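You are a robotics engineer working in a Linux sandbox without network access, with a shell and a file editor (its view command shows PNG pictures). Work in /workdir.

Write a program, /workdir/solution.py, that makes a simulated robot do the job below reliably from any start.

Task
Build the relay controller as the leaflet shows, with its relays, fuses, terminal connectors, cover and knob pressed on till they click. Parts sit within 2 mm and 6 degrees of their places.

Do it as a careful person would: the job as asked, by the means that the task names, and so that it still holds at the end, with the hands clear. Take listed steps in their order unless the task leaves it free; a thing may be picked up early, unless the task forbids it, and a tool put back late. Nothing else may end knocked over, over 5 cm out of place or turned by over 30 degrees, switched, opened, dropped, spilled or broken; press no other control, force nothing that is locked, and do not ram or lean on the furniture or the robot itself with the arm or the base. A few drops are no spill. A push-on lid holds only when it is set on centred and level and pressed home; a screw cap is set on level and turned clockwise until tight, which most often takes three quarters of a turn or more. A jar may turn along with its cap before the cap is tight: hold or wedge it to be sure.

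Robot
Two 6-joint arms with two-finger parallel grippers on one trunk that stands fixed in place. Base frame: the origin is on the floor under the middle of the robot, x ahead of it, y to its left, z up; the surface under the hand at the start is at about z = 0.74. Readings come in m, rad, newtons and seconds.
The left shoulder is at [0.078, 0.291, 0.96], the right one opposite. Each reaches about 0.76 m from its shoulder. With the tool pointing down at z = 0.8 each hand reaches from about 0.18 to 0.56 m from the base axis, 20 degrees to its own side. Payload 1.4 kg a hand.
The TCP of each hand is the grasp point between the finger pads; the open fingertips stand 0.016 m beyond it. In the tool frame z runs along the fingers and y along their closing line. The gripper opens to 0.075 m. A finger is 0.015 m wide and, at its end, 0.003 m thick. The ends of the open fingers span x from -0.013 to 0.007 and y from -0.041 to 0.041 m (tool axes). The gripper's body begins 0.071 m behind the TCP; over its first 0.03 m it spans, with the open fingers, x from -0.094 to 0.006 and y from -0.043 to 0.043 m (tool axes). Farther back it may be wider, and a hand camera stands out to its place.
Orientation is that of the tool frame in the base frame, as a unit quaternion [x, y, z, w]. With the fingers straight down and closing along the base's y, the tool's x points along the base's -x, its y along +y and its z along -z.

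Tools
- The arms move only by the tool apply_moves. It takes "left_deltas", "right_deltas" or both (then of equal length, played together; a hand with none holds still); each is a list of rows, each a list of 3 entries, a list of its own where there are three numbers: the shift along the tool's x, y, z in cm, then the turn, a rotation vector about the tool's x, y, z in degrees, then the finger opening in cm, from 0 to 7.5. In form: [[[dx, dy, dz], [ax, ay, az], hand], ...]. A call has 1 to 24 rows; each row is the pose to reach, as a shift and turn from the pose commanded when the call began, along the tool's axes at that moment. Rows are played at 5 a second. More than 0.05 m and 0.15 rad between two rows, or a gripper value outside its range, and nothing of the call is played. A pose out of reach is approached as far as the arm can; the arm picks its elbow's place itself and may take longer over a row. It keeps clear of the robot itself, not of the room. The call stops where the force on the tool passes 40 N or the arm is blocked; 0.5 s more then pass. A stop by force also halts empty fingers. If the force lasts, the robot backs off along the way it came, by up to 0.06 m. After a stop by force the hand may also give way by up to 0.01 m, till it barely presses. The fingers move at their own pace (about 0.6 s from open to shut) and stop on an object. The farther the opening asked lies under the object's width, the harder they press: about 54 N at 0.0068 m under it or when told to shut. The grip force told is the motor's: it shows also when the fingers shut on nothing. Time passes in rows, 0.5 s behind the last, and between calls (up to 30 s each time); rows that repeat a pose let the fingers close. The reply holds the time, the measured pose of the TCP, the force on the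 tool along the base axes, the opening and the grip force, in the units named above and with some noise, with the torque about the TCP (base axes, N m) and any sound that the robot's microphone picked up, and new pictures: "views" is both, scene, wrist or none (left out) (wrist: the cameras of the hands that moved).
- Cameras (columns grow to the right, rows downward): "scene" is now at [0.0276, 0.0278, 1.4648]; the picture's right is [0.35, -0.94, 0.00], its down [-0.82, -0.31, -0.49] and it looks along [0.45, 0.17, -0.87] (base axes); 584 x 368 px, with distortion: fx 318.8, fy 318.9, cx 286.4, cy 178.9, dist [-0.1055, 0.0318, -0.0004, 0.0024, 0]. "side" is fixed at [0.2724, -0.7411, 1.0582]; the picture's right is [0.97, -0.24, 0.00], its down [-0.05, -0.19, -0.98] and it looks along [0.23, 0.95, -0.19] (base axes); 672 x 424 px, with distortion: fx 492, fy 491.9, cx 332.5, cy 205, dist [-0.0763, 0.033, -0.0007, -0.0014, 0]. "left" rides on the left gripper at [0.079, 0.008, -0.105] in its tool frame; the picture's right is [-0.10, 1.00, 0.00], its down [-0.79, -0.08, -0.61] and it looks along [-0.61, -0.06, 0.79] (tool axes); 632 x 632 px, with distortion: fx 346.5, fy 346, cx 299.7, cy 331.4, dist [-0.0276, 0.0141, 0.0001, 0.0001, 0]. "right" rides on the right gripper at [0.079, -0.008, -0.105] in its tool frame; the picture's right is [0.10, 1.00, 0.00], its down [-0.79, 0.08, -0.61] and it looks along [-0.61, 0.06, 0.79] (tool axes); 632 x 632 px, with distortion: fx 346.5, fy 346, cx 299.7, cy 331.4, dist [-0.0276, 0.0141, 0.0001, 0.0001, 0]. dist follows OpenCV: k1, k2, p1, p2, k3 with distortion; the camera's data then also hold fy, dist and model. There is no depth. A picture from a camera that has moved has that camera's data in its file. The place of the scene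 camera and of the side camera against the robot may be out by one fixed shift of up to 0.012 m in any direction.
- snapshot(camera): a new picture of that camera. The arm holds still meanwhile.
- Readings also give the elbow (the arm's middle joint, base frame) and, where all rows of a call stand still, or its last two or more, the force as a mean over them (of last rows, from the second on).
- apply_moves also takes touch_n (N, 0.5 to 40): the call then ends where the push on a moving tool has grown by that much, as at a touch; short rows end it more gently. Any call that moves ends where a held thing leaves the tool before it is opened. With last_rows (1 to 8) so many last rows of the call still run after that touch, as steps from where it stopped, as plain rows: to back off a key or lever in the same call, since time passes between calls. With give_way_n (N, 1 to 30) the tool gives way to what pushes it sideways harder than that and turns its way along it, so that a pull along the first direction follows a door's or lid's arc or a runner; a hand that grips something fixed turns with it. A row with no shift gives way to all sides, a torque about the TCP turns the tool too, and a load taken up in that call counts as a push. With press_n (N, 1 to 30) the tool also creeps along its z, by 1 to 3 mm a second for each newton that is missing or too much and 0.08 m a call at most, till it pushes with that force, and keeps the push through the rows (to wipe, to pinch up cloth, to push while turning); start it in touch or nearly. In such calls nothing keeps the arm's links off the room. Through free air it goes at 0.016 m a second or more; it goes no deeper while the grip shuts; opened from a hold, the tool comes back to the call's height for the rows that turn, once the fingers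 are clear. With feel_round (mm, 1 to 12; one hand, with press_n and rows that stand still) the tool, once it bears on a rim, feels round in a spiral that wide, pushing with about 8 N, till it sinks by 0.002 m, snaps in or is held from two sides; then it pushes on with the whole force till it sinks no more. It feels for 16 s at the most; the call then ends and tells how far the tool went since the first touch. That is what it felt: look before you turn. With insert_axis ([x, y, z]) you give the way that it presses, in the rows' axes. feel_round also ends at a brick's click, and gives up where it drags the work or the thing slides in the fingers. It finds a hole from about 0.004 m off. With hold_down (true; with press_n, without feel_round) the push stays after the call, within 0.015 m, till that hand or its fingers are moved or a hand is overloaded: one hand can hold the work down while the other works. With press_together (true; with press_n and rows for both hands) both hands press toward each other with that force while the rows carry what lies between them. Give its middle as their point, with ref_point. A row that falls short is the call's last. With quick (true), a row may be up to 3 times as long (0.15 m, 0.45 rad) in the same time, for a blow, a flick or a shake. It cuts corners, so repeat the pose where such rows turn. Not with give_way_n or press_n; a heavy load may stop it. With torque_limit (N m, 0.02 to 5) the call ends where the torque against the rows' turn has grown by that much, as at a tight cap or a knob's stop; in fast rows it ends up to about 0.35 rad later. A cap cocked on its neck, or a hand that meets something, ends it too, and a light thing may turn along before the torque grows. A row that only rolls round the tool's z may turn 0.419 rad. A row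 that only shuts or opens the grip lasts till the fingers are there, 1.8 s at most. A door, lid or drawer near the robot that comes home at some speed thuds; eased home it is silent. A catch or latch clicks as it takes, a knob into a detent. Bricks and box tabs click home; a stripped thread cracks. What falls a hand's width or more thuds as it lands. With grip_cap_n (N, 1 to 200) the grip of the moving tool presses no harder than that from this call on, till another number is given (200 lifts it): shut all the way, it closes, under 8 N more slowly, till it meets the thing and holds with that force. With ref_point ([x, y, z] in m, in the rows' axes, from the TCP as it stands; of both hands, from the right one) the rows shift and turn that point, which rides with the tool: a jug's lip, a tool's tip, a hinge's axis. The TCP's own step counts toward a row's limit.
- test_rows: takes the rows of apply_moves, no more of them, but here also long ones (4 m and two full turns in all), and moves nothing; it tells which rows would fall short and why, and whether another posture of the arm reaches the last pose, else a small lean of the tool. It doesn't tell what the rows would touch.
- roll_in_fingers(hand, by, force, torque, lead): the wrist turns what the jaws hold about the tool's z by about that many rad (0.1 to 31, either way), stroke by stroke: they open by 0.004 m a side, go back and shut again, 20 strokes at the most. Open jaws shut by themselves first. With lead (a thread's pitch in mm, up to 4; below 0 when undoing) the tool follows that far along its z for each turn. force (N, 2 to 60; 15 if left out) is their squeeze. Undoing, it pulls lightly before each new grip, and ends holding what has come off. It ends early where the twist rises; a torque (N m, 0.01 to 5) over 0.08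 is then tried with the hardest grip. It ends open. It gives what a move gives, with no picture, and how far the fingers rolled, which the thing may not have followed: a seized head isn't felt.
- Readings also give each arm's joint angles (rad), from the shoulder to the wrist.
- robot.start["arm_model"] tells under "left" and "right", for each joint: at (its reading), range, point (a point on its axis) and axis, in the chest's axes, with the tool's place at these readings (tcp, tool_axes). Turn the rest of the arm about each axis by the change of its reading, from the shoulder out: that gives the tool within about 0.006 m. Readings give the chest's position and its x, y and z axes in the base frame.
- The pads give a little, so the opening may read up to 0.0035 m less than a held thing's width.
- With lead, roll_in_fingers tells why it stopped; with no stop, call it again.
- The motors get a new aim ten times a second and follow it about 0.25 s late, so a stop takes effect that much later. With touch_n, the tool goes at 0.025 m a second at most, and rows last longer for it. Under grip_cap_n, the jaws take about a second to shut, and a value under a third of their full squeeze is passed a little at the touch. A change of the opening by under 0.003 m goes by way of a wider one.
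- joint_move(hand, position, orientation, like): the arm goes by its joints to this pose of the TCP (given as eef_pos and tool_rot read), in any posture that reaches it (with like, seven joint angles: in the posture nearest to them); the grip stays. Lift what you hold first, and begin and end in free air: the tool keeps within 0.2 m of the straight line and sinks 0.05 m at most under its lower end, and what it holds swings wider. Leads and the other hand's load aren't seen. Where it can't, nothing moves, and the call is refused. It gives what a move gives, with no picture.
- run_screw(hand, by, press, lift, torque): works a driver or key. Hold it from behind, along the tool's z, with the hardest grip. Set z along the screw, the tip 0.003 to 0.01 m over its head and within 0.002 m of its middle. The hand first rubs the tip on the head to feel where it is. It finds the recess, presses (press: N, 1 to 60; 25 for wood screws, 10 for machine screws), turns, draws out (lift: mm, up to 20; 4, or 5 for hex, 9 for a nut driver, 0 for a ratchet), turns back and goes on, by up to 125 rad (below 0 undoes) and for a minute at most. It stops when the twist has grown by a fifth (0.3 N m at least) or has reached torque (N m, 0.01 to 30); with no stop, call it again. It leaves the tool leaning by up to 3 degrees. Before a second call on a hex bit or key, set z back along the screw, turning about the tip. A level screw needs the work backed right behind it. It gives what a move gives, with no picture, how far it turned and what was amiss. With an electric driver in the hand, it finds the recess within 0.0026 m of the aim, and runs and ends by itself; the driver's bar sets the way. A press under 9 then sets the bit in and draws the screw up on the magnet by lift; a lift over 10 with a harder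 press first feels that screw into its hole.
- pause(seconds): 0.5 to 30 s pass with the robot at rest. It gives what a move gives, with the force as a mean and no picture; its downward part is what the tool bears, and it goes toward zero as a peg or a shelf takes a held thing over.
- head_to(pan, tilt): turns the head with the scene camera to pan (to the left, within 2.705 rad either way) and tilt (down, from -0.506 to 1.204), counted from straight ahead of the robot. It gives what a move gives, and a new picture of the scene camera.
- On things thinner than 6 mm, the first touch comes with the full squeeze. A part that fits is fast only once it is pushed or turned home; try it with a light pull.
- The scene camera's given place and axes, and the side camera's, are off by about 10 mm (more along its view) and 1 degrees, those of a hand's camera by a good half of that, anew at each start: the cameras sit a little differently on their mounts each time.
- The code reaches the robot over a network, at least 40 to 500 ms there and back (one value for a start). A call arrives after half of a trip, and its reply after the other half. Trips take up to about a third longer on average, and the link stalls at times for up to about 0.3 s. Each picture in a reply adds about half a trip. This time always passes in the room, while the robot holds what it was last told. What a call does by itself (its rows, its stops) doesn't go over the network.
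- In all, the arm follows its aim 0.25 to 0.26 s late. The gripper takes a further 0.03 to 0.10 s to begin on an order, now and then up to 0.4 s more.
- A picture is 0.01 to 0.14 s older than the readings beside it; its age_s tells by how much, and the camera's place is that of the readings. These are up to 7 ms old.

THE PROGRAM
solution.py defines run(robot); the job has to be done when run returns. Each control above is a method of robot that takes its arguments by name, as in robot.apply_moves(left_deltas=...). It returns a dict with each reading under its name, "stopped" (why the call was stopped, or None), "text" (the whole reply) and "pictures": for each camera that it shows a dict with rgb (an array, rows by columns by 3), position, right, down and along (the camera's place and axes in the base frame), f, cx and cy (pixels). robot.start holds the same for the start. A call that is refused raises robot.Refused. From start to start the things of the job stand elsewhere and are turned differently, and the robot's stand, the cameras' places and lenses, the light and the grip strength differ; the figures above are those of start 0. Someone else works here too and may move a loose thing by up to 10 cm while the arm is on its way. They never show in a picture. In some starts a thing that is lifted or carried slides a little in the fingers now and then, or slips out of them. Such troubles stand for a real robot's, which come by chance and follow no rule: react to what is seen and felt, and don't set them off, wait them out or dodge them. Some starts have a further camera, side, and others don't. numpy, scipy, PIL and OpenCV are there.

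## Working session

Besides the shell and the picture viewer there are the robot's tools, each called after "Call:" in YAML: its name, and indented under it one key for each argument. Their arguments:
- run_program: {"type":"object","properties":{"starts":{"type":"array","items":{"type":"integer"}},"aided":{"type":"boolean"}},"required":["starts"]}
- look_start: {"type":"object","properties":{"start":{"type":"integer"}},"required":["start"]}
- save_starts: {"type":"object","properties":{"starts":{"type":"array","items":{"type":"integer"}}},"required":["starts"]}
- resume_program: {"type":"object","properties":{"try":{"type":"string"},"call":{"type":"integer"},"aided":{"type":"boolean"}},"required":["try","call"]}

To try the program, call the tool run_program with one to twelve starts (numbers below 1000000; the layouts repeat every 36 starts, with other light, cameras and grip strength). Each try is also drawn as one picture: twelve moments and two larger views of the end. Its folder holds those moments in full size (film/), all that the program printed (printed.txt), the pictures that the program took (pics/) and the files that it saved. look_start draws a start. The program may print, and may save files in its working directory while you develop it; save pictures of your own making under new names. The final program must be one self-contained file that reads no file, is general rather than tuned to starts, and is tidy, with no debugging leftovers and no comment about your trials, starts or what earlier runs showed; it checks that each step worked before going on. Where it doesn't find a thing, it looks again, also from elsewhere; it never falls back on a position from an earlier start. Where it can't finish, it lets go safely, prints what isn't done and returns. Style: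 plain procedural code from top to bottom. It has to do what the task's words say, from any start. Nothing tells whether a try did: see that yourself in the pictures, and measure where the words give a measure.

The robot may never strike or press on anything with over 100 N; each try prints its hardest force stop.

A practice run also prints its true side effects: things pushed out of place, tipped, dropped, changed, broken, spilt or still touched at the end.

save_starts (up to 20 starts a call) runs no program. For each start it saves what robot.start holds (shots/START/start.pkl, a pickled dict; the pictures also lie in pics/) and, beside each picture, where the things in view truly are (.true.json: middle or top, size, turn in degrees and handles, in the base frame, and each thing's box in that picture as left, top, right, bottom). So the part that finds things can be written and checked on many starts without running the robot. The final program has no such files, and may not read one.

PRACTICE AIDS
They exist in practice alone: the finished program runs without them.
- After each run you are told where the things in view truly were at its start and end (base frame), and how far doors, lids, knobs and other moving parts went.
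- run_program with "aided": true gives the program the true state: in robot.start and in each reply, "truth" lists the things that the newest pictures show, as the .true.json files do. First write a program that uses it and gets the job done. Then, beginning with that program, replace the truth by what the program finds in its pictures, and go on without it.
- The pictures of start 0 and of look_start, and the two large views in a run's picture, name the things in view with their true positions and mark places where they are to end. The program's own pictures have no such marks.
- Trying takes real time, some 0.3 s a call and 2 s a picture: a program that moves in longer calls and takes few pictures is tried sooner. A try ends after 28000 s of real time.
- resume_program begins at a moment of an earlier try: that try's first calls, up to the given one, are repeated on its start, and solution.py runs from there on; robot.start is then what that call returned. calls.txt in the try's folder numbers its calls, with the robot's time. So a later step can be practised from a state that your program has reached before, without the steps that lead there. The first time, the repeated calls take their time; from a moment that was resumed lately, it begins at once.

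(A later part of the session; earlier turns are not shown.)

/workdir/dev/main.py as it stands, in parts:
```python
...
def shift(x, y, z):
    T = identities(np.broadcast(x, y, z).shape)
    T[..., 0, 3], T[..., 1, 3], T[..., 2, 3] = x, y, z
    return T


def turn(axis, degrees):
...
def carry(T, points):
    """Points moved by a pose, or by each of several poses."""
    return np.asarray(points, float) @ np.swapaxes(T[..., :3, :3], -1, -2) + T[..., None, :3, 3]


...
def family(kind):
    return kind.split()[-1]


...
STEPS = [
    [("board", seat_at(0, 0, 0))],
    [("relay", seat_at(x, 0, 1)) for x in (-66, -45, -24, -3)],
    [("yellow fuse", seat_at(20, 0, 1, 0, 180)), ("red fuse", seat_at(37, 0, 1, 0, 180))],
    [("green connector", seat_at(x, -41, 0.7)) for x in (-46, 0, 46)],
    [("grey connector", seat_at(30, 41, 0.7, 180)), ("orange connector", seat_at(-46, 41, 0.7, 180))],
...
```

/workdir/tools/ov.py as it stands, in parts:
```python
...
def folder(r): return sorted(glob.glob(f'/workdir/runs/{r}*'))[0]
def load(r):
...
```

```bash
cd /workdir; export OMP_NUM_THREADS=1; for s in 195 196 199 201 207 213 214; do echo "== $s"; python tools/lg.py 036_start$s | sed -e 's/HEARD: SNAP \[[^]]*\]/SNAP/g' -e 's/,-\?0°//g' ; done
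```

```text
== 195

#41 85s place_housing: CLEAR_AWAY <GREY CONNECTOR (414.1,145.3,740.@43 ig.79 io.73 ir.95 [l14 c34] TAK45 .00 .00 ✗51 ig.77 ig.88 ✗54 CLEAR_AWAY <GREY CONNECTOR (377.9,195.2,747.@56 ig.78 [l33 c33] TAK58 .75 PUT66 STOPPED: STOPPED IN ROW 8 (LEFT HAND): THE HELD THING LEFT THE TOOL; THE COMMANDED POSE IS .09 [l33 c42] TAK77 .69 PUT86 .62 iy.79 CLEAR_AWAY <YELLOW FUSE (443.3,236.5,744.4 Y@100 iy.78 [l29 c36] TAK102 .67 PUT110 .56
#124 243s mount board: [l34 c35] TAK126 .74 APP134 .73 .74 ENG139 .65(2.8,1.4,z15.4) .85(-0.6,-2.2,z16.6) .83(-0.6,0.6,z19.2) .85(0.2,0.2,z1.0) PRE159 .86(0.1,-0.3,z0.2) .88 lift=0.19
#166 310s mount relay: ir.98 [l29 c33] TAK169 .83 APP177 .63 .77 .84 ENG183 .81(2.4,-1.7,z6.0) .82(0.7,0.2,z5.1) PRE193 SNAP .83 lift=1.05
#199 368s mount relay: ir.97 [l29 c40] TAK202 .81 APP210 .50 .76 .82 ENG215 .80(2.1,-0.6,z6.0) .80(0.3,0.1,z4.7) PRE227 SNAP .75 lift=1.30
#233 426s mount relay: ir.97 [r29 c69 via 331,-26,740 y-120] TAK237 .84 PUT245 .61 ir.84 [l29 c36] TAK259 .68 APP267 .65 .82 .82 ENG273 .79(1.7,0.2,z6.0) .78(0.9,0.2,z3.7) PRE284 SNAP .79 lift=0.45
#290 534s mount relay: ir.58 [r29 c69 via 331,-26,740 y-120] TAK295 .83 PUT303 .50 ir.90 [l29 c36] TAK319 .77 APP327 .54 .76 .82 ENG332 .82(1.7,0.4,z6.0) .79(1.3,0.4,z4.7) PRE343 SNAP .83 lift=1.22
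#349 648s mount yellow fuse: iy.85 ✗352 iy.81 [l29 c86 via 535,424,744 y90 rest2] TAK354 .69 PUT362 .53 iy.95 ik.56 [l29 c51] TAK376 .83 APP384 .75 .79 .81 ENG390 .74(1.8,1.3,-1°,z8.0) .74(-0.1,-0.3,z6.0) PRE401 SNAP .76 lift=1.82
#407 755s mount red fuse: ir.78 [l29 c111 via 484,510,744 y-60 rest2] TAK411 .55 PUT420 .58 ir.89 [l29 c55] TAK434 .74 APP443 .75 .80 .85 ENG449 .78(0.3,0.1,z8.0) .76(0.3,-0.0,z6.9) PRE462 .74(0.2,-0.0,z4.2) .80 lift=3.63 PUSH_HOME LEFT@470 .73 SNAP .71 lift=1.02
#483 892s mount green connector: ig.88 [l14 c37] TAK486 .75 APP495 .58 .68 .66 ENG502 .63(1.5,-2.3,z5.4) SNAP .66 lift=1.46
#516 948s mount green connector: ig.92 [r14 c68 via 331,-26,740 y-150] TAK519 .12 .26 ✗528 ig.90 [r23 c68 via 331,-26,740 y-120] TAK533 .26 .24 ✗541 ig.92 [r14 c71 via 331,-26,740 y-150] TAK546 .13 .15 ✗555 ig.90 [r23 c72 via 331,-26,740 y30] TAK560 .21 .25 ✗568 ig.89 [r14 c72 via 331,-26,740 y-150] TAK572 .14 .25 ✗581 ig.91 [r23 c72 via 331,-26,740 y-120] TAK586 .25 .22 ✗594 ig.89 [r23 c73 via 331,-26,740 y-120] TAK599 .08 .16 ✗607 ig.90 [r14 c73 via 331,-26,740 y150] TAK611 .08 .17 ✗620 ig.91 [l14 c74 via 355,130,740 y-30] TAK625 .65 PUT634 .54 ig.92 [l23 c35] TAK647 .78 APP655 .85 .74 .76 ENG661 .71(1.1,-1.4,z5.8) SNAP .73 lift=0.52
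#675 1318s mount green connector: ig.87 ✗680 ig.87 [r23 c75 via 331,-14,740 y30] TAK682 .79 PUT690 .77 ig.88 [l14 c35] TAK707 .65 APP715 .50 .79 .76 ENG722 .61(0.9,0.4,z4.5) SNAP .76 lift=1.52
#736 1438s mount grey connector: ig.80 [l33 c118 via 392,458,747 y-120 rest3] TAK739 .75 PUT747 .81 ig.62 [l33 c85 via 355,526,740 y-150] TAK760 .77 PUT768 .75 ig.60 [l33 c33] TAK782 .66 APP790 .56 .72 .74 ENG796 .73(-0.3,-1.0,z2.4) PRE806 SNAP .72 lift=1.40
#812 1580s mount orange connector: io.80 [l13 c34] TAK815 .61 APP823 .22 .74 .69 ENG830 .59(0.7,0.9,z0.1) PRE840 SNAP .69 lift=-0.07
#846 1639s mount cover: [l54 c80 via 355,526,740 y90] TAK849 .74 PUT858 .70 [l54 c35] TAK871 .85 APP879 .64 .75 .84 ENG886 .73(2.4,0.3,z15.8) .69(-1.0,0.1,z18.7) .71(1.3,1.6,z18.9) .71(0.4,0.7,z5.5) SNAP .72 lift=0.75
#913 1750s mount knob: ik.63 [l22 c36] TAK916 .60 APP924 .37 .82 .76 ENG929 .78(-0.1,-1.0,z0.4) PRE938 SNAP .77 lift=-0.13
#944 1803s withdraw: END cpu 94
== 196

#43 103s place_housing: [l33 c33] TAK45 .79 PUT53 .81
#65 148s mount board: [l34 c35] TAK67 .83 APP75 .69 .81 ENG81 .75(-2.9,0.5,z13.7) .73(1.8,0.6,z18.1) .75(1.5,-2.1,z19.7) .78(0.9,-3.4,z13.1) .52(0.9,-2.5,z13.0) .79(-1.0,-2.1,z6.8) .79(-0.9,-2.0,z6.8) .78(-0.0,0.2,z0.1) PRE115 .79(-0.0,0.3,z0.1) .68 lift=0.39
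#122 236s mount relay: ir.97 ig.52 [l29 c36] TAK125 .74 APP133 .90 .80 .89 ENG140 .84(-1.2,-0.0,z6.0) .86(2.0,0.4,z5.3) .83(-3.2,-4.3,z5.7) .83(-1.2,0.2,z4.4) PRE159 SNAP .85 lift=-0.56
#165 310s mount relay: ir.97 io.81 [l29 c50] TAK168 .80 APP177 .52 .84 .86 ENG184 .86(-1.7,1.9,-1°,z6.0) .84(0.9,-3.1,1°,z6.3) .85(0.6,-2.2,z6.1) .80(1.0,0.2,1°,z4.5) PRE204 SNAP .82 lift=0.28
#210 386s mount relay: ir.74 ig.88 ir.82 [r14 c92 via 331,214,740 y30] TAK215 .73 PUT225 .74 ir.99 [l29 c39] TAK244 .82 APP252 .54 .78 .77 ENG259 .75(-1.3,1.4,z6.0) .73(0.2,-0.1,z5.4) .79(-0.2,-0.0,z5.5) .72(0.4,0.0,z5.0) PRE278 SNAP .76 lift=0.25
#284 532s mount relay: ir.89 [r14 c88 via 367,178,740 y0] TAK290 .74 PUT298 .79 ir.88 [l29 c38] TAK315 .82 APP323 .54 .78 .78 ENG330 .77(-1.5,1.1,z6.0) .79(0.3,0.0,z5.4) .81(-0.1,0.0,z5.4) .80(0.2,-0.0,z5.0) PRE349 SNAP .79 lift=0.02
#355 664s mount yellow fuse: ig.92 iy.82 [l29 c50] TAK359 .77 APP367 .75 .75 .85 ENG373 .83(-4.2,1.0,z8.0) .84(0.3,-0.4,z6.0) PRE386 SNAP .83 lift=1.77
#392 731s mount red fuse: ir.97 [r29 c84 via 443,-239,744 y150 rest1] TAK396 .78 PUT404 .70 ir.96 [l29 c51] TAK417 .61 APP428 .75 .81 .89 ENG435 .79(-0.2,0.3,z8.0) .80(-0.2,0.1,z6.9) PRE447 SNAP .84 lift=1.09
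#453 850s mount green connector: ig.95 [l14 c41] TAK457 .76 APP465 .77 .78 .83 ENG471 .77(-2.0,2.1,z5.4) SNAP .81 lift=-0.00
#485 909s mount green connector: ik.82 ig.75 [l14 c81 via 427,286,740 y120] TAK489 .67 PUT497 .60 ig.77 [l14 c38] TAK509 .76 APP517 .75 .79 .83 ENG524 .77(-3.2,-1.8,z4.4) SNAP .84 lift=0.04
#540 1009s mount green connector: ig.85 [r14 c67 via 283,94,740 y150] TAK544 .77 PUT552 .48 ig.77 [l14 c34] TAK566 .76 APP574 .74 .82 .76 ENG579 .70(-2.3,-0.4,z2.6) PRE589 SNAP .74 lift=0.21
#595 1117s mount grey connector: ig.63 [l14 c41] TAK598 .66 APP607 .51 .81 .73 ENG614 .70(-0.0,0.2,z0.2) PRE623 SNAP .75 lift=0.53
#629 1180s mount orange connector: io.80 [l14 c36] TAK633 .78 APP641 .71 .81 .85 ENG647 SNAP .84 lift=1.13
#659 1234s mount cover: [l54 c45] TAK662 .78 APP671 .80 .84 .89 ENG678 .87(-1.8,0.3,z14.4) .83(-0.6,0.4,z18.1) .82(-1.0,-1.8,z6.8) SNAP .81 lift=0.94
#701 1304s mount knob: ik.77 [l22 c79 via 427,346,740 y120] TAK705 .63 PUT713 .54 ik.69 [l22 c36] TAK726 .66 APP734 .32 .66 .84 ENG740 SNAP .84 lift=-0.35
#754 1398s withdraw: END cpu 71
== 199

#43 97s place_housing: CLEAR_AWAY <YELLOW FUSE (406.9,246.5,740.0 Y@45 iy.83 ig.93 [l29 c33] TAK47 .72 PUT55 .60 [l33 c37] TAK68 .74 PUT77 .72
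#92 195s mount board: [l34 c41] TAK94 .74 APP103 .65 .91 ENG109 .64(-1.4,0.3,z16.2) .52(-0.6,-1.4,z18.9) .65(1.1,2.4,z19.5) .72(1.3,0.3,z13.5) .74(1.6,0.5,z13.0) .83(-0.4,0.3,z2.8) PRE135 .82(-0.4,0.3,z0.2) .84 lift=0.20
#142 278s mount relay: ir.99 ir.94 [l29 c33] TAK145 .81 APP153 .60 .86 .85 ENG158 .85(0.1,-0.1,z6.0) .86(-0.0,-0.1,z4.2) PRE169 SNAP .83 lift=0.41
#175 337s mount relay: ir.83 ir.90 ig.93 [l14 c87 via 379,478,740 y60] TAK179 .65 PUT188 .58 ir.99 [l29 c36] TAK200 .81 APP208 .76 .87 .85 ENG214 .84(-0.4,0.4,z6.0) .84(-0.3,-0.8,z6.0) .82(-0.2,0.1,z6.1) .83(0.5,0.1,z5.2) PRE234 SNAP .85 lift=0.42
#240 456s mount relay: ir.87 [l14 c85 via 379,478,740 y60] TAK244 .69 PUT252 .34 ir.97 [l29 c35] TAK266 .82 APP274 .64 .85 .85 ENG279 .86(-1.9,-0.6,z6.0) .85(-0.4,-0.0,z6.0) .81(0.6,-0.0,z4.9) PRE294 SNAP .81 lift=0.37
#300 566s mount relay: ir.89 [r29 c80 via 391,-2,740 y-120] TAK305 .52 PUT314 .66 ir.98 [l29 c36] TAK331 .82 APP339 .72 .76 .78 ENG346 .80(0.1,0.3,z6.0) .85(0.1,0.0,z5.5) .84(-0.0,0.1,z5.4) .83(0.5,0.0,z5.3) .84(0.1,0.1,z5.2) PRE370 SNAP .82 lift=0.65
#376 711s mount yellow fuse: iy.86 ik.70 [l29 c86 via 395,636,744 y-30 rest2] TAK379 .69 PUT387 .59 iy.77 [l29 c51] TAK401 .61 APP409 .75 .77 .81 ENG416 .75(-3.1,-0.1,z8.0) .75(0.1,-0.5,z6.0) PRE428 .72(0.1,-0.5,z3.7) .74 lift=4.59 PUSH_HOME LEFT@436 .76 SNAP .79 lift=0.73
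#447 846s mount red fuse: ir.94 ig.91 [l29 c54] TAK450 .81 APP458 .75 .81 .82 ENG466 .76(-3.5,-0.9,z8.0) .77(0.1,-0.6,z6.2) PRE479 .75(0.0,-0.5,z2.0) .79 lift=2.10 PUSH_HOME LEFT@487 .76 SNAP .79 lift=1.09
#499 942s mount green connector: ig.69 [l14 c36] TAK502 .81 APP510 .64 .87 .83 ENG516 .75(-0.7,-0.1,z4.3) .75(-0.7,-0.3,z4.1) SNAP .74 lift=0.22
#535 1008s mount green connector: ig.85 [r14 c68 via 391,22,740 y-30] TAK539 .81 PUT547 .81 ig.77 [l23 c34] TAK564 .76 APP572 .74 .82 .76 ENG579 SNAP .80 lift=0.34
#592 1123s mount green connector: ig.90 [l27 c120 via 379,586,740 y-60] TAK596 .81 PUT605 .90 ig.90 [l14 c34] TAK619 .65 APP627 .77 .84 .70 ENG634 SNAP .69 lift=0.34
#648 1232s mount grey connector: ig.65 [l14 c36] TAK651 .76 APP659 .37 .85 .81 ENG664 .77(0.4,-0.1,z1.7) PRE673 SNAP .81 lift=0.42
#679 1289s mount orange connector: ig.13 io.88 [r17 c130 via 391,154,740 y60] TAK685 .74 PUT694 .40 io.71 [l14 c35] TAK713 .75 APP721 .55 .75 .77 ENG728 .72(0.7,0.5,z7.1) SNAP .76 lift=0.63
#741 1418s mount cover: [l54 c105 via 379,586,740 y90] TAK745 .74 PUT754 .05 [l54 c36] TAK766 .84 APP774 .72 .78 .80 ENG780 .81(-0.9,-0.7,z15.7) .83(0.3,-1.7,z17.4) .81(0.7,0.2,z16.7) .79(0.5,0.2,z5.5) SNAP .78 lift=0.88
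#806 1531s mount knob: ik.61 [l22 c35] TAK809 .54 APP817 .42 .75 .89 ENG823 SNAP .81 lift=-0.16
#837 1587s withdraw: END cpu 81
== 201

#45 108s place_housing: CLEAR_AWAY <RELAY (409.9,181.0,740.0 Y0.0)>@47 ir.94 ik.67 [l29 c33] TAK49 .82 PUT57 .83 CLEAR_AWAY <KNOB (408.8,223.3,740.0 Y11.8)>@70 ik.69 [l22 c33] TAK72 .57 PUT80 .49 [l33 c67] TAK93 .91 PUT102 .71
#116 263s mount board: [l34 c37] TAK118 .73 APP126 .73 .76 ENG131 .73(-0.3,-2.6,z13.5) .72(0.1,2.2,z17.2) .69(-0.1,1.4,z17.6) .83(0.1,0.1,z1.3) PRE151 .83(0.1,-0.2,z0.2) .79 lift=0.25
#158 333s mount relay: ir.98 ig.89 ir.91 [l29 c34] TAK161 .80 APP169 .70 .86 .83 ENG174 .82(2.6,-0.7,z6.0) .82(0.9,0.0,z5.5) .83(0.7,-0.0,z5.2) PRE189 SNAP .83 lift=0.65
#195 403s mount relay: ir.98 [r29 c73 via 355,94,740 y-120] TAK198 .62 PUT209 .74 ir.97 [l29 c36] TAK222 .82 APP230 .86 .89 .88 ENG236 .89(0.7,0.3,z6.0) .90(0.0,0.3,z4.5) PRE247 SNAP .89 lift=-0.01
#253 526s mount relay: ir.95 ig.87 [r14 c82 via 367,-26,740 y-150] TAK260 .59 PUT268 .48 ir.60 ig.92 [l29 c37] TAK283 .80 APP291 .85 .83 .84 ENG297 .82(0.1,0.1,z6.0) .81(-0.1,-0.1,z4.8) PRE308 SNAP .87 lift=-0.22
#314 654s mount relay: ir.94 ig.79 [r29 c69 via 355,-26,740 y30] TAK319 .83 PUT327 .71 ir.62 [l29 c36] TAK341 .80 APP349 .86 .83 .83 ENG354 .80(0.9,-0.0,z6.0) .81(-1.7,-0.0,z5.1) PRE365 .80(-1.6,0.5,z5.0) ✗370 .78(0.7,0.2,z4.5) PRE374 SNAP .80 lift=0.14
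#380 789s mount yellow fuse: iy.82 [r29 c132 via 535,15,744 y-90 rest2] TAK387 .63 PUT396 .43 iy.87 [l29 c51] TAK416 .79 APP425 .75 .77 .78 ENG430 .73(-4.6,0.7,-1°,z8.0) .70(-0.1,0.5,z5.4) PRE442 .72(-0.2,0.6,z4.2) .74 lift=3.44 PUSH_HOME LEFT@450 .80 SNAP .80 lift=0.93
#462 951s mount red fuse: ir.94 [r29 c85 via 364,-234,744 y-60 rest2] TAK465 .73 PUT476 .65 ir.95 ig.83 [l29 c52] TAK490 .79 APP501 .75 .79 .81 ENG506 .79(0.2,-1.6,z8.0) .75(-0.2,0.7,z5.2) PRE517 .72(-0.2,0.7,z2.8) .78 lift=1.65 PUSH_HOME LEFT@525 .76 SNAP .76 lift=0.61
#538 1109s mount green connector: ig.93 [l14 c35] TAK541 .77 APP549 .44 .78 .77 ENG555 .77(-1.0,0.1,z-0.9) PRE564 SNAP .80 lift=-0.06
#570 1171s mount green connector: ig.89 [r14 c69 via 355,22,740 y150] TAK574 .75 PUT582 .50 ig.85 [l23 c35] TAK597 .76 APP605 .78 .85 .83 ENG610 .76(-0.1,1.2,z-0.3) PRE619 .75(0.2,1.0,z-1.2) SNAP .79 lift=-0.29
#627 1289s mount green connector: ig.88 [r23 c85 via 355,166,740 y180] TAK633 .79 PUT642 .73 ik.88 ig.78 [l14 c34] TAK662 .76 APP670 .40 .85 .79 ENG676 .71(0.8,-1.0,z5.1) SNAP .77 lift=0.43
#690 1416s mount grey connector: ig.80 [l14 c57] TAK693 .68 APP701 .63 .72 .72 ENG706 .66(1.0,0.3,z-0.5) PRE716 SNAP .71 lift=0.55
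#722 1475s mount orange connector: io.81 [l13 c36] TAK728 .72 APP737 .47 .79 .76 ENG743 SNAP .82 lift=0.01
#756 1540s mount cover: [l54 c43] TAK759 .89 APP768 .70 .80 .88 ENG774 .79(1.8,-0.1,z14.7) .79(-0.0,1.7,z19.0) .77(-0.0,-1.1,z18.4) .75(-0.3,-0.3,z2.1) PRE794 SNAP .80 lift=0.64
#800 1613s mount knob: ik.70 [l22 c36] TAK803 .65 APP811 .47 .84 .88 ENG817 .83(0.8,0.1,z9.5) SNAP .88 lift=0.64
#831 1669s withdraw: END cpu 76
== 207

#41 94s place_housing: [l33 c33] TAK43 .72 PUT51 .73
#65 140s mount board: [l34 c36] TAK67 .73 APP75 .64 .70 ENG80 .64(-0.0,-1.8,z14.4) .60(-1.4,3.5,z19.6) .72(1.1,-3.1,z15.8) .75(1.2,-1.9,-1°,z13.2) .76(0.1,-0.3,z3.7) .75(0.0,0.2,z0.4) PRE105 .74(0.0,0.2,z0.5) .78 lift=0.38
#112 211s mount relay: ir.87 [l29 c33] TAK115 .79 APP123 .56 .81 .76 ENG128 .79(1.1,-0.1,z6.0) .80(1.0,-0.1,z4.7) PRE140 SNAP .75 lift=1.10
#146 269s mount relay: ir.91 ig.60 [l29 c37] TAK149 .79 APP157 .82 .81 .85 ENG163 .84(2.3,0.2,z6.0) .83(-1.3,-0.5,z4.9) PRE173 .83(-1.2,-0.2,z4.7) ✗178 .83(-0.6,0.9,z4.9) PRE182 .83(-0.7,0.8,z4.7) ✗187 .82(-0.5,0.4,z4.9) PRE191 .84(-0.5,0.7,z4.7) ✗196 .83(-1.2,-0.5,z4.8) PRE200 .83(-1.2,-0.3,z4.8) ✗205 .83(1.7,4.5,z5.6) .82(0.4,-0.1,-1°,z4.8) PRE213 SNAP .88 lift=0.64
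#220 390s mount relay: ir.98 ir.67 [l29 c41] TAK223 .73 APP231 .66 .79 .83 ENG236 .75(1.5,-0.1,z6.0) .74(0.8,-0.1,z5.2) PRE248 SNAP .78 lift=1.01
#254 447s mount relay: ir.77 [l29 c76 via 271,574,740 y150] TAK257 .59 PUT265 .43 ir.58 [l29 c36] TAK277 .71 APP285 STOPPED: STOPPED IN ROW 11 (LEFT HAND): THE HELD THING LEFT THE TOOL; THE COMMANDED POSE I LOST LEFT -> NONE@286 ✗286 ✗286 ir.99 ✗290 ir.75 [l29 c36] TAK292 .77 APP300 .79 .78 .79 ENG306 .78(-0.1,0.1,z6.0) .80(0.2,0.1,z5.1) PRE318 SNAP .80 lift=0.86
#324 580s mount yellow fuse: iy.77 ig.88 [r29 c94 via 419,139,744 y30 rest2] TAK330 .76 PUT338 .50 iy.93 [l29 c71] TAK356 .72 APP364 .75 .76 .79 ENG372 .69(0.4,-0.3,z8.0) .69(0.4,-0.2,z6.4) PRE384 .68(0.4,-0.2,z3.2) .72 lift=3.49 PUSH_HOME LEFT@392 .74 SNAP .76 lift=1.58
#404 729s mount red fuse: ir.87 [l29 c87 via 523,195,744 y-90 rest2] TAK407 .68 PUT415 .49 ir.90 [l29 c52] TAK430 .65 APP438 .75 .77 .79 ENG443 .72(0.0,-0.8,z8.0) .72(0.1,-0.4,z6.6) PRE455 .72(0.0,-0.5,z5.7) .79 lift=5.15 PUSH_HOME LEFT@463 .68 SNAP .67 lift=0.93
#476 858s mount green connector: ig.53 [l23 c45] TAK479 .00 .31 ✗485 ig.51 [l23 c45] TAK487 .00 .29 ✗493 ig.49 [l23 c60] TAK496 .00 .19 ✗502 ig.42 [l23 c60] TAK504 .00 .19 ✗510 ig.44 [l23 c74 via 271,514,740 y-120] TAK513 .75 PUT521 .83 ig.78 [l14 c35] TAK534 .67 APP542 .38 .71 .70 ENG548 .69(0.1,0.6,z3.8) PRE556 .68(1.1,0.9,z3.2) .71 lift=None PUSH_HOME LEFT@564 .73 SNAP .70 lift=0.79
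#576 1028s mount green connector: ig.85 [l14 c49] TAK579 .73 APP587 .31 .77 .75 ENG592 .66(0.7,1.0,z2.6) PRE600 SNAP .75 lift=0.75
#606 1079s mount green connector: ig.90 [r23 c76 via 379,130,740 y150] TAK612 .78 PUT621 .56 ig.81 [l14 c34] TAK636 .75 APP644 .39 .76 .77 ENG649 .64(-0.5,-0.0,z-1.2) PRE658 SNAP .78 lift=0.77
#664 1189s mount grey connector: ✗667 ig.59 io.13 [r33 c67 via 271,130,740 y60] TAK671 .73 PUT679 .75 ig.86 [l33 c33] TAK693 .77 APP701 .61 .74 .76 ENG706 SNAP .75 lift=1.19
#719 1299s mount orange connector: io.73 [r14 c122 via 535,-230,740 y-90] TAK723 .73 PUT731 .74 io.86 [r14 c69 via 271,130,740 y150] TAK748 .68 PUT756 .62 io.66 [l13 c34] TAK770 .66 APP778 .47 .75 .77 ENG783 SNAP .74 lift=0.10
#795 1451s mount cover: [l54 c36] TAK798 .84 APP806 .74 .76 .78 ENG812 .72(0.5,-0.4,z16.3) .77(-0.2,0.1,z1.8) PRE824 SNAP .79 lift=0.73
#830 1506s mount knob: ik.85 [l22 c78 via 307,610,740 y150] TAK834 .61 PUT842 .65 ik.64 [l22 c35] TAK854 .53 APP862 .44 .75 .70 ENG867 SNAP .67 lift=-0.50
#881 1596s withdraw: END cpu 85
== 213

#42 90s place_housing: CLEAR_AWAY <ORANGE CONNECTOR (479.4,226.7,74@44 io.74 [l13 c33] TAK46 .72 PUT54 .61 [l33 c43] TAK67 .74 PUT76 .82
#88 181s mount board: [l34 c36] TAK90 .83 APP98 .68 .71 ENG103 .69(-2.5,0.7,z15.9) .72(-0.1,-1.9,z18.4) .76(-0.0,3.1,z17.7) .84(0.0,-0.2,z2.0) PRE123 .79(-0.2,0.3,z0.3) .69 lift=0.60
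#130 245s mount relay: ir.87 ir.86 [l14 c72 via 295,466,740 y-90] TAK133 .83 PUT141 .77 ir.98 [l29 c33] TAK154 .79 APP162 .59 .80 .82 ENG168 .84(0.6,0.0,z6.0) .83(0.4,0.0,z4.8) PRE180 SNAP .83 lift=0.82
#186 348s mount relay: ir.85 ig.81 [l29 c128 via 535,376,746 y90 rest2] TAK189 .70 PUT198 .50 ir.95 ik.63 [l29 c86 via 295,466,740 y-60] TAK212 .78 PUT220 .75 ir.98 [l29 c36] TAK235 .80 APP243 .78 .87 .82 ENG249 .81(-0.2,-0.0,z6.0) .81(0.0,0.1,z5.9) .81(-0.2,-0.1,-1°,z5.7) .76(0.2,0.2,z5.7) .80(-0.2,-0.1,z5.2) PRE274 SNAP .84 lift=0.18
#280 516s mount relay: ir.90 [r14 c71 via 295,-134,740 y30] TAK284 .82 PUT294 .92 ir.99 [l29 c37] TAK309 .79 APP317 .68 .86 .85 ENG323 .84(-1.8,-1.1,z6.0) .80(0.8,0.2,z5.1) PRE334 SNAP .82 lift=-0.01
#340 634s mount relay: ir.89 [r31 c111 via 295,286,740 y90] TAK346 .62 PUT355 .44 ir.91 ir.95 [l29 c38] TAK370 .79 APP378 .70 .80 .78 ENG383 .75(-1.6,-2.2,z6.0) .77(-0.4,0.2,z5.8) .76(-0.1,0.1,z5.6) .74(0.4,0.1,z5.1) PRE403 SNAP .74 lift=0.23
#409 762s mount yellow fuse: iy.84 [r29 c91 via 295,123,744 y-90 rest2] TAK413 .67 PUT421 .52 iy.81 ig.91 [l29 c53] TAK436 .77 APP444 .72 .76 .73 ENG450 .71(-3.0,-1.3,z8.0) .65(-0.1,0.3,z5.5) PRE461 .68(-0.1,0.4,z2.8) .71 lift=3.24 PUSH_HOME LEFT@469 .78 SNAP .70 lift=1.07
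#481 898s mount red fuse: ir.88 [l29 c87 via 371,648,744 y-30 rest2] TAK484 .73 PUT492 .60 ir.74 [l29 c53] TAK505 .59 APP513 .75 .81 .81 ENG520 .74(-3.1,-1.0,z8.0) .75(-0.3,-0.2,z3.9) PRE530 .74(-0.3,-0.3,z3.0) .75 lift=5.43 PUSH_HOME LEFT@538 .76 SNAP .79 lift=0.96
#551 1025s mount green connector: ig.94 [l23 c34] TAK554 .77 APP562 .72 .74 .76 ENG568 SNAP .73 lift=0.49
#582 1075s mount green connector: ig.96 [l14 c36] TAK585 .76 APP593 .78 .82 .78 ENG600 .74(-2.3,-0.7,z3.8) PRE609 SNAP .77 lift=0.34
#615 1131s mount green connector: ig.91 [r23 c81 via 295,118,740 y-150] TAK622 .62 PUT631 .71 ig.90 [l14 c33] TAK648 .77 APP656 .78 .80 .75 ENG663 .67(-1.9,-0.3,z-0.5) PRE672 SNAP .74 lift=0.58
#678 1251s mount grey connector: ig.77 [l14 c82 via 295,610,740 y0] TAK682 .59 PUT691 .52 ig.87 [l33 c35] TAK704 .77 APP712 .71 .79 .79 ENG718 .73(-1.9,1.0,z5.2) SNAP .78 lift=0.19
#732 1345s mount orange connector: io.90 [l14 c36] TAK735 .69 APP743 .31 .85 .84 ENG748 SNAP .83 lift=0.58
#761 1392s mount cover: [l54 c39] TAK764 .87 APP772 .80 .80 .75 ENG779 .72(-0.9,0.7,z15.0) .76(0.4,-1.4,z17.2) .70(0.7,-1.2,z18.8) .75(0.7,-1.9,z15.0) .65(-0.4,2.3,z6.5) .63(-0.6,1.7,-1°,z6.5) SNAP .66 lift=0.53
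#810 1466s mount knob: ik.71 [l22 c36] TAK813 .65 APP821 .43 .77 .80 ENG827 .76(-0.5,-0.0,z-0.1) PRE837 SNAP .84 lift=-0.39
#843 1521s withdraw: END cpu 78
== 214

#42 92s place_housing: [l33 c42] TAK44 .12 .11 ✗51 ✗54 [l33 c38] TAK56 .66 PUT64 .71
#75 154s mount board: [l34 c36] TAK77 .79 APP85 .71 .82 ENG90 .81(-0.3,1.0,z14.2) .77(0.8,-3.1,z18.8) .78(0.0,1.8,z17.4) .86(0.0,0.3,z1.6) PRE110 .88(-0.0,0.3,z0.4) .79 lift=0.25
#117 219s mount relay: ir.98 [l29 c38] TAK121 .74 APP130 .87 .85 .86 ENG136 .89(-0.1,-0.2,z6.0) .87(-0.0,0.1,z4.7) PRE148 SNAP .87 lift=-0.48
#154 283s mount relay: ir.77 [l29 c43] TAK157 .70 APP165 .82 .83 .80 ENG172 .80(0.0,-0.8,z6.0) .81(-0.1,0.9,z5.8) .82(-0.1,-0.7,z5.8) .78(0.8,0.2,z4.9) PRE192 SNAP .79 lift=1.01
#198 361s mount relay: ir.79 [r14 c76 via 307,22,740 y30] TAK203 .72 PUT215 .75 ir.71 [l29 c36] TAK231 .81 APP239 .60 .77 .71 ENG245 .73(-1.0,1.6,-1°,z6.0) .72(0.8,-0.2,z4.8) PRE257 SNAP .73 lift=1.27
#263 488s mount relay: ir.92 ✗268 ir.86 [r29 c84 via 439,142,740 y60] TAK271 .47 PUT280 .84 ig.62 iy.79 ir.65 ik.55 [l29 c36] TAK296 .79 APP304 .56 .71 .76 ENG309 .78(-0.9,-0.5,z6.0) .75(-0.1,-0.1,z5.7) .78(0.4,-0.1,z5.1) PRE324 SNAP .77 lift=1.06
#330 615s mount yellow fuse: iy.84 io.72 [l29 c86 via 535,436,744 y90 rest2] TAK333 .71 PUT341 .57 iy.93 [l29 c52] TAK354 .73 APP362 .75 .76 .78 ENG367 .75(-3.5,-1.1,z8.0) .78(-0.1,-0.6,z5.6) PRE380 SNAP .76 lift=1.43
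#386 719s mount red fuse: ir.89 [r29 c91 via 357,-6,744 y-120 rest2] TAK390 .71 PUT399 .55 ir.95 [l29 c53] TAK414 .72 APP422 .75 .81 .86 ENG428 .73(-2.6,-0.5,z8.0) .74(0.2,-0.3,z5.8) PRE441 .71(0.1,-0.2,z4.0) .78 lift=4.79 PUSH_HOME LEFT@449 .81 SNAP .83 lift=1.33
#462 865s mount green connector: ig.92 ig.91 [l14 c82 via 403,298,740 y120] TAK468 .56 PUT480 .74 ig.83 [l23 c34] TAK492 .75 APP500 .49 .78 .76 ENG505 .75(-0.4,-2.1,z-1.0) PRE516 SNAP .80 lift=0.56
#522 982s mount green connector: ig.92 [r14 c97 via 439,130,740 y-120] TAK528 .73 PUT537 .77 ig.86 [l14 c36] TAK554 .73 APP562 .76 .80 .80 ENG568 .75(-1.4,-0.2,z-0.8) PRE578 SNAP .78 lift=None
#584 1103s mount green connector: ig.79 [r23 c126 via 299,8,747 y150 rest3] TAK588 .71 PUT596 .63 ig.87 [l23 c86 via 367,238,740 y0] TAK613 .79 PUT621 .75 ig.75 [l23 c34] TAK636 .76 APP644 .47 .77 .75 ENG650 .60(-0.2,-2.0,z-1.0) PRE660 SNAP .74 lift=0.51
#666 1267s mount grey connector: ig.65 [l33 c35] TAK669 .63 APP677 .66 .80 .78 ENG684 .72(-0.5,-1.0,-1°,z-0.3) PRE693 SNAP .76 lift=-0.41
#699 1324s mount orange connector: io.82 [l14 c36] TAK702 .65 APP710 .35 .78 .85 ENG717 .75(-1.4,-1.3,z4.7) .77(-1.9,-1.0,z3.8) PRE729 .74(-2.7,-1.4,z3.8) .81 lift=1.92 PUSH_HOME LEFT@737 .77 .77 lift=None PUSH_HOME LEFT@756 .80 .77 lift=None
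#773 1454s withdraw: END cpu 72
```

```bash
cd /workdir; export OMP_NUM_THREADS=1; python tools/lg.py 036_start214 699 745 -v; python tools/ov.py r036_start214 706 713 716 720 725 732
```

```text
699 refit view699 unit 0.76 (367.3,520.0,742.1 y126.9 t1.1) [ 4.5 -0.9  0.6  0.2 -0.   1.5]
699 fit view699 grey connector 0.80 (316.8,519.3,753.1 y-53.2 t1.1) [ 0.1  0.4 -0.5 -0.   0.1 -0.1]
699 fit view699 grey connector 0.81 (316.8,519.3,753.1 y-53.2 t1.1) [ 0.1  0.3 -3.4  0.   0.1 -0.1]
699 seated_lift  -> -0.41
699 = None
699 = True
699 = None
699 CHECKPOINT 699
699 mount orange connector
699 locate orange connector
699 inspect <orange connector (334.6,106.7,740.0 y107.5)> 0
702 fit view702 tray 0.66 (439.8,-147.2,744.1 y90.2 t0.6) [-0.4  1.8  4.1  0.1  0.6 -0.3]
702 fit view702 cover 0.97 (291.1,220.2,739.3 y107.5 t0.8) [-2.3  1.6 -0.7  0.5  0.6  0.1]
702 notice view702 -> [<tray (439.8,-147.2,740.0 y90.2)> <cover (291.1,220.2,740.0 y107.5)> <knob (411.5,188.1,740.0 y61.4)> <orange connector (334.6,106.7,740.0 y107.5)>]
702 identify view702 orange connector 0.82 (335.1,105.5,737.6 y107.6 t1.5) ['11.66', '11.08', '10.90']
702 = True
702 = <orange connector (334.7,105.6,740.0 y107.6)>
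702 plan <orange connector (334.7,105.6,740.0 y107.6)> -> [left w14 grip[  0.   0. 180.]@[ 0.7  0.  29. ] ->(362.1,458.6,751.3 y-53.1) cost 36 goal 0 margins [10  6]]
702 take <orange connector (334.7,105.6,740.0 y107.6)>
706 refit view706 orange connector 0.65 (333.4,106.8,738.1 y110.0 t0.1) [ 1.5  0.9 -1.9 -0.1  0.1  2.4]
710 = True
710 insert left
710 approach
714 refit view714 orange connector 0.35 (310.9,421.2,820.2 y-53.1 t0.4) [-0.8  0.4 -0.2  0.5 -0.1  0.1]
714 refit view714 unit 0.78 (368.7,520.3,742.2 y126.9 t1.1) [-0.6 -1.3  2.2 -0.7 -0.8 -0.1]
717 refit view717 unit 0.85 (369.4,519.5,741.8 y126.6 t1.2) [-1.1 -0.1 -0.4 -0.1 -0.1 -0.3]
717 = True
717 engage left
717 hover
721 = (364.1,456.8,790.8 y-53.4 rest5 t1.2)
725 refit view725 unit 0.75 (368.6,519.9,742.1 y126.8 t1.1) [ 0.8  0.4  0.2  0.1 -0.   0.2]
725 fit view725 orange connector 0.41 (365.2,457.8,756.8 y-53.3 t1.2) [ 0.1  0.2  0.6  0.1 -0.5  0.1]
725 held_misfit  -> [[-1.4 -1.3  0. ] -0.09 4.74]
729 refit view729 unit 0.77 (367.3,521.1,741.5 y126.9 t1.3) [ 1.7  0.3 -0.6  0.1 -0.3  0.1]
729 fit view729 orange connector 0.35 (364.2,458.4,755.2 y-53.3 t1.0) [ 0.4  0.1  0.  -0.  -0.1  0.1]
729 held_misfit  -> [[-1.9 -1.   0. ] -0.19 3.84]
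729 press
733 refit view733 unit 0.74 (367.9,519.8,741.3 y126.7 t1.4) [-1.4  0.3 -0.2  0.  -0.1 -0.2]
733 fit view733 orange connector 0.28 (365.4,456.8,754.8 y-53.4 t0.6) [ 0.3  0.2  0.1 -0.   0.1  0.1]
733 held_misfit  -> [[-2.7 -1.4  0. ] -0.08 3.81]
733 = True
733 = True
734 make_sure
736 let_go  -> <orange connector (365.9,455.2,756.4 y-53.6 t0.4)>
737 refit view737 unit 0.81 (369.1,519.5,742.1 y126.7 t1.1) [-0.9 -0.8  0.9 -0.2  0.4 -0. ]
737 fit view737 orange connector 0.31 (364.0,458.2,750.1 y-52.5 t2.0) [-0.   0.3 -2.1  1.2 -0.2  0.8]
737 fit view737 orange connector 0.37 (363.9,458.1,753.8 y-51.6 t2.6) [ 0.   0.2 -1.5  1.6 -1.9  1.7]
737 seated_lift  -> 1.92
737 push_home left
742 refit view742 unit 0.77 (369.5,517.7,741.7 y126.7 t0.9) [-1.7  0.8 -0.4  0.2  0.1  0. ]
```

View /workdir/v.png

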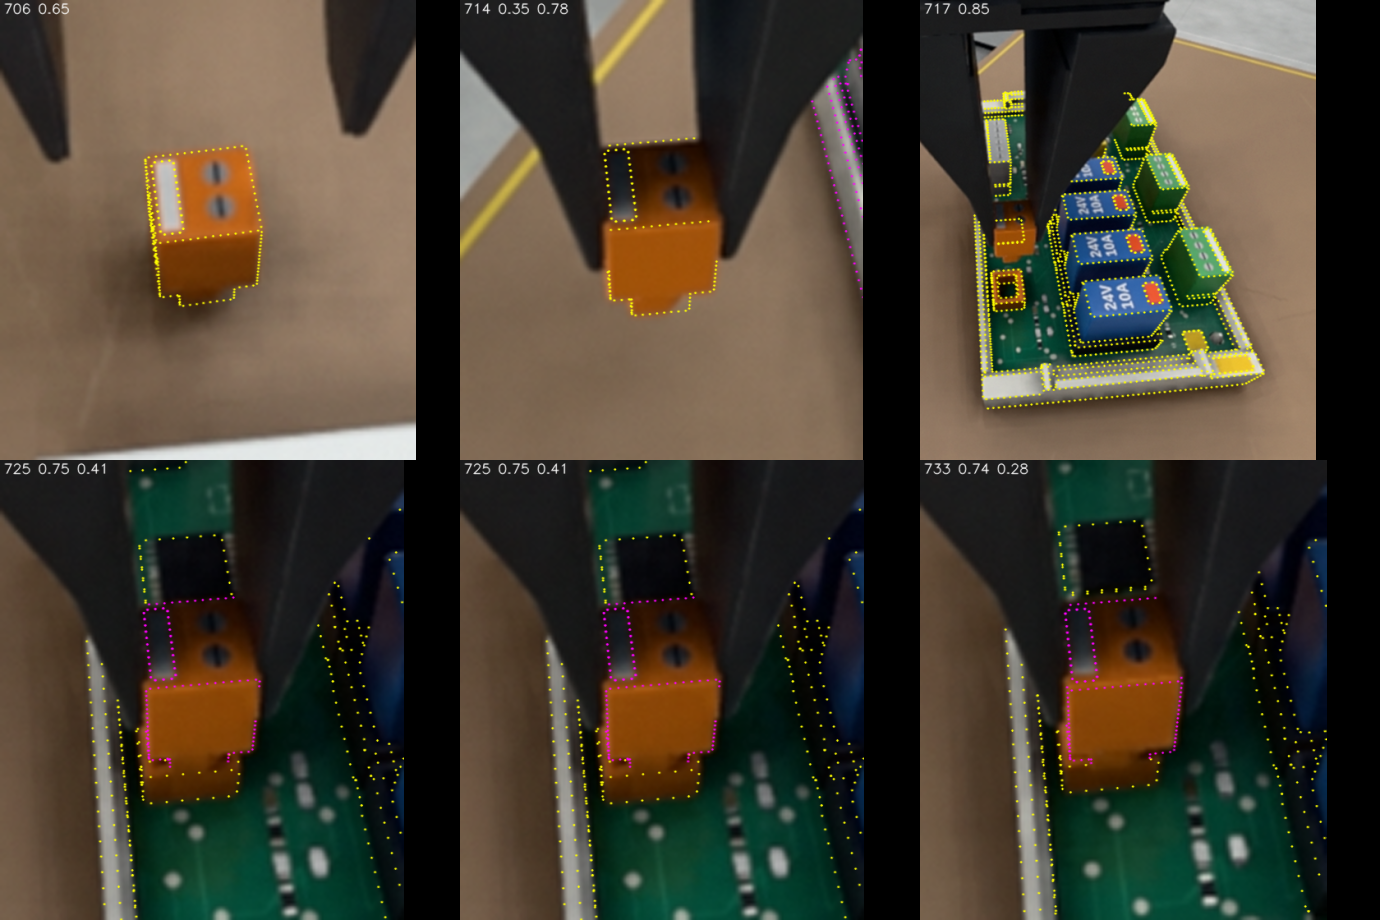

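```bash
cd /workdir; export OMP_NUM_THREADS=1; cat > tools/bias.py <<'E'
"""bias.py RUN...: measured against true misfit of held parts"""
import sys,re,glob; sys.path[:0]=['/workdir/dev','/workdir/tools']
from ov import *
rows={}
for r in sys.argv[1:]:
    views,fits=load(r);kind=None
    for l in open(folder(r)+'/log.txt'):
        m=re.match(r'\s*(\d+)\s+([\d.]+)\s+(.*)',l)
        if not m: continue
        n,s=int(m[1]),m[3].strip()
        if s.startswith('mount '): kind=s[6:]
        if s.startswith('held_misfit') and 'None' not in s and n in views and views[n][2]:
            x=[float(v) for v in re.findall(r'-?\d+\.?\d*',s)]
            rows.setdefault(kind,[]).append((r,n,x,views[n][2],fits[n]))
pickle.dump(rows,open('/tmp/bias.pkl','wb'))
print(rows['orange connector'][0][3])
E
python tools/bias.py $(cd runs; ls -d 036_* 032_*)
```

```text
[{'name': 'grey controller housing', 'centre': [0.423, 0.533, 0.751], 'size': [0.18, 0.108, 0.022], 'yaw': 139.0, 'tilt': 0, 'foot_top_z': [0.74, 0.762]}, {'name': 'green controller board', 'centre': [0.422, 0.533, 0.777], 'size': [0.16, 0.1, 0.056], 'yaw': 139.0, 'tilt': 0, 'foot_top_z': [0.749, 0.805]}, {'name': 'blue plug-in relay', 'centre': [0.441, 0.517, 0.768], 'size': [0.014, 0.029, 0.032], 'yaw': 138.0, 'tilt': 0, 'foot_top_z': [0.752, 0.784]}, {'name': 'blue plug-in relay', 'centre': [0.425, 0.531, 0.768], 'size': [0.014, 0.029, 0.032], 'yaw': 139.0, 'tilt': 1, 'foot_top_z': [0.752, 0.784]}, {'name': 'blue plug-in relay', 'centre': [0.456, 0.503, 0.768], 'size': [0.014, 0.029, 0.032], 'yaw': 138.0, 'tilt': 1, 'foot_top_z': [0.752, 0.784]}, {'name': 'blue plug-in relay', 'centre': [0.472, 0.489, 0.768], 'size': [0.014, 0.029, 0.032], 'yaw': 139.0, 'tilt': 0, 'foot_top_z': [0.752, 0.784]}, {'name': 'yellow blade fuse',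 'centre': [0.407, 0.546, 0.766], 'size': [0.009, 0.029, 0.029], 'yaw': -41.0, 'tilt': 0, 'foot_top_z': [0.752, 0.781]}, {'name': 'red blade fuse', 'centre': [0.395, 0.557, 0.766], 'size': [0.009, 0.029, 0.029], 'yaw': -41.0, 'tilt': 0, 'foot_top_z': [0.752, 0.781]}, {'name': 'green terminal connector', 'centre': [0.484, 0.533, 0.764], 'size': [0.023, 0.014, 0.024], 'yaw': 139.0, 'tilt': 0, 'foot_top_z': [0.752, 0.776]}, {'name': 'green terminal connector', 'centre': [0.415, 0.594, 0.764], 'size': [0.023, 0.014, 0.024], 'yaw': 139.0, 'tilt': 0, 'foot_top_z': [0.752, 0.776]}, {'name': 'green terminal connector', 'centre': [0.449, 0.564, 0.764], 'size': [0.023, 0.014, 0.024], 'yaw': 139.0, 'tilt': 0, 'foot_top_z': [0.752, 0.776]}, {'name': 'orange terminal connector', 'centre': [0.43, 0.471, 0.765], 'size': [0.013, 0.014, 0.024], 'yaw': 139.0, 'tilt': 0, 'foot_top_z': [0.752, 0.777]}, {'name': 'grey terminal connector', 'centre': [0.373, 0.522, 0.764], 'size': [0.033, 0.014, 0.024], 'yaw': 138.0, 'tilt': 0, 'foot_top_z': [0.752, 0.776]}, {'name': 'grey controller cover', 'centre': [0.725, 0.279, 0.758], 'size': [0.17, 0.054, 0.037], 'yaw': 169.0, 'tilt': 0, 'foot_top_z': [0.74, 0.777]}, {'name': 'black knob', 'centre': [0.594, 0.215, 0.748], 'size': [0.022, 0.022, 0.016], 'yaw': 177.0, 'tilt': 0, 'foot_top_z': [0.74, 0.756]}]
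```

```bash
cd /workdir; export OMP_NUM_THREADS=1; cat > tools/bias2.py <<'E'
import sys,pickle; sys.path[:0]=['/workdir/dev','/workdir/tools']
from main import *
np.set_printoptions(precision=1,suppress=True,linewidth=200)
rows=pickle.load(open('/tmp/bias.pkl','rb'))
seats={}
for step in STEPS:
    for k,s in step: seats.setdefault(k,[]).append(s[0])
Z0={'connector':764.2,'relay':768.0,'fuse':766.4,'knob':802,'cover':774.5,'board':777}
for kind in sys.argv[1:]:
  for k in rows:
    if family(k)!=kind: continue
    print(k)
    out=[]
    for r,n,x,T,F in rows[k]:
        h=[t for t in T if 'housing' in t['name']]
        if not h: continue
        H=shift(*np.array(h[0]['centre'])*1000)@turn(Z,h[0]['yaw'])
        est=(inv(F[0][2])@F[-1][2])[:3,3];seat=min(seats[k],key=lambda s:norm(s[:2,3]-est[:2]))
        c=[carry(inv(H),[np.array(t['centre'])*1000])[0] for t in T if all(w in t['name'] for w in k.split())]
        if not c: continue
        p=min(c,key=lambda p:norm(p[:2]-seat[:2,3]))
        out.append(f"{r[-3:]}:{n} s{F[-1][3]:.2f} seen {x[0]:.1f},{x[1]:.1f},{x[4]:.1f} true {p[0]-seat[0,3]:.1f},{p[1]-seat[1,3]:.1f},{p[2]+751-Z0[kind]:.1f}")
    for i in range(0,len(out),3): print('  | '.join(f'{o:52s}' for o in out[i:i+3]))
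E
python tools/bias2.py connector knob
```

```text
green connector
148:465 s0.53 seen -1.5,-0.0,-0.8 true -0.3,0.8,0.8   | 148:535 s0.58 seen 0.1,-0.5,0.3 true -0.2,0.3,0.8     | 148:657 s0.62 seen -0.2,-1.3,0.1 true -0.1,-0.2,0.8 
151:464 s0.40 seen -1.9,1.0,4.0 true -4.1,1.6,5.8     | 151:543 s0.69 seen -0.2,-0.4,0.2 true -0.1,-0.0,0.8   | 151:596 s0.42 seen -0.8,-0.1,-0.2 true -0.1,-0.5,0.8
175:556 s0.43 seen -1.2,-2.8,5.9 true -0.4,-3.1,6.8   | 180:470 s0.19 seen -1.9,1.7,4.7 true -2.8,1.1,5.8     | 180:502 s0.27 seen -2.8,-0.8,5.2 true -3.6,-0.6,5.8 
180:536 s0.35 seen -2.0,-0.7,4.1 true -1.5,-1.1,4.8   | 182:505 s0.25 seen -0.9,0.6,-1.8 true 0.9,1.2,0.8     | 182:564 s0.27 seen -0.2,0.6,4.0 true 0.7,0.5,5.8    
184:570 s0.45 seen -1.6,1.2,5.8 true -1.2,2.9,5.8     | 195:509 s0.28 seen 1.5,-2.3,5.4 true 1.8,-1.2,6.8     | 195:668 s0.69 seen 1.1,-1.4,5.8 true 1.1,-3.0,5.8   
195:729 s0.27 seen 0.9,0.4,4.5 true 2.0,-0.8,5.8      | 196:478 s0.44 seen -2.0,2.1,5.4 true -1.4,2.4,6.8     | 196:533 s0.39 seen -3.2,-1.8,4.4 true -2.3,-2.3,5.8 
196:589 s0.37 seen -2.3,-0.4,2.6 true -1.1,-0.8,4.8   | 199:524 s0.40 seen -0.7,-0.1,4.3 true -3.4,-0.3,5.8   | 199:528 s0.43 seen -0.7,-0.3,4.1 true -3.4,-0.3,5.8 
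201:564 s0.31 seen -1.0,0.1,-0.9 true -0.2,-0.6,0.8   | 201:619 s0.74 seen -0.1,1.2,-0.3 true -0.1,-0.0,0.8   | 201:623 s0.75 seen 0.2,1.0,-1.2 true -0.1,-0.0,-0.2 
201:683 s0.24 seen 0.8,-1.0,5.1 true 1.8,-1.6,5.8     | 207:556 s0.27 seen 0.1,0.6,3.8 true 1.8,0.3,5.8       | 207:560 s0.28 seen 1.1,0.9,3.2 true 2.8,0.2,5.8     
207:600 s0.15 seen 0.7,1.0,2.6 true -0.1,-0.0,4.8     | 207:658 s0.22 seen -0.5,-0.0,-1.2 true -0.1,-0.5,0.8  | 213:609 s0.49 seen -2.3,-0.7,3.8 true -0.8,-0.8,4.8 
213:672 s0.47 seen -1.9,-0.3,-0.5 true -1.1,-0.8,0.8  | 214:516 s0.66 seen -0.4,-2.1,-1.0 true 0.1,-0.1,0.8   | 214:578 s0.48 seen -1.4,-0.2,-0.8 true 0.2,-0.6,0.8 
214:660 s0.63 seen -0.2,-2.0,-1.0 true -0.6,-0.5,0.8
grey connector
148:688 s0.74 seen -0.6,1.3,5.5 true 0.1,2.3,5.8      | 151:628 s0.65 seen -0.8,0.1,-0.2 true 1.2,-0.6,0.8    | 175:587 s0.52 seen -2.5,-1.3,6.1 true -2.6,-1.4,5.8 
180:569 s0.54 seen -2.0,-1.6,5.4 true -3.2,-1.8,5.8   | 182:623 s0.71 seen 0.2,-0.6,1.4 true 0.1,0.6,0.8      | 184:656 s0.69 seen -1.1,-0.8,5.5 true -0.7,0.5,4.8  
195:806 s0.56 seen -0.3,-1.0,2.4 true 0.5,0.8,0.8     | 196:623 s0.45 seen -0.0,0.2,0.2 true -0.6,-0.3,0.8    | 199:673 s0.69 seen 0.4,-0.1,1.7 true -0.5,0.1,0.8   
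201:716 s0.64 seen 1.0,0.3,-0.5 true -0.6,-0.0,0.8    | 213:725 s0.70 seen -1.9,1.0,5.2 true -2.1,2.5,5.8     | 214:693 s0.71 seen -0.5,-1.0,-0.3 true -1.3,-0.0,0.8
orange connector
180:631 s0.63 seen 0.4,0.2,1.2 true 0.0,1.2,0.8       | 184:690 s0.70 seen -1.6,-0.1,-1.2 true 1.0,-0.2,0.8   | 195:840 s0.24 seen 0.7,0.9,0.1 true 1.1,1.3,0.8     
199:734 s0.53 seen 0.7,0.5,7.1 true 1.0,-0.1,7.8      | 214:725 s0.41 seen -1.4,-1.3,4.7 true -3.2,-1.5,5.8   | 214:729 s0.35 seen -1.9,-1.0,3.8 true -3.2,-1.5,5.8 
214:733 s0.28 seen -2.7,-1.4,3.8 true -4.6,-1.8,5.8 
knob
148:805 s0.55 seen -0.2,-0.3,0.3 true 0.6,0.2,1.0     | 151:809 s0.44 seen -0.6,-0.0,1.3 true 0.0,-1.3,1.0    | 180:740 s0.45 seen -2.8,1.5,11.7 true -2.7,0.7,12.0 
184:788 s0.28 seen 0.0,0.1,0.7 true 0.1,0.4,1.0       | 195:938 s0.11 seen -0.1,-1.0,0.4 true 0.3,-0.5,1.0    | 201:824 s0.52 seen 0.8,0.1,9.5 true 1.0,-0.2,10.0   
213:837 s0.45 seen -0.5,-0.0,-0.1 true -0.2,-0.2,1.0
```

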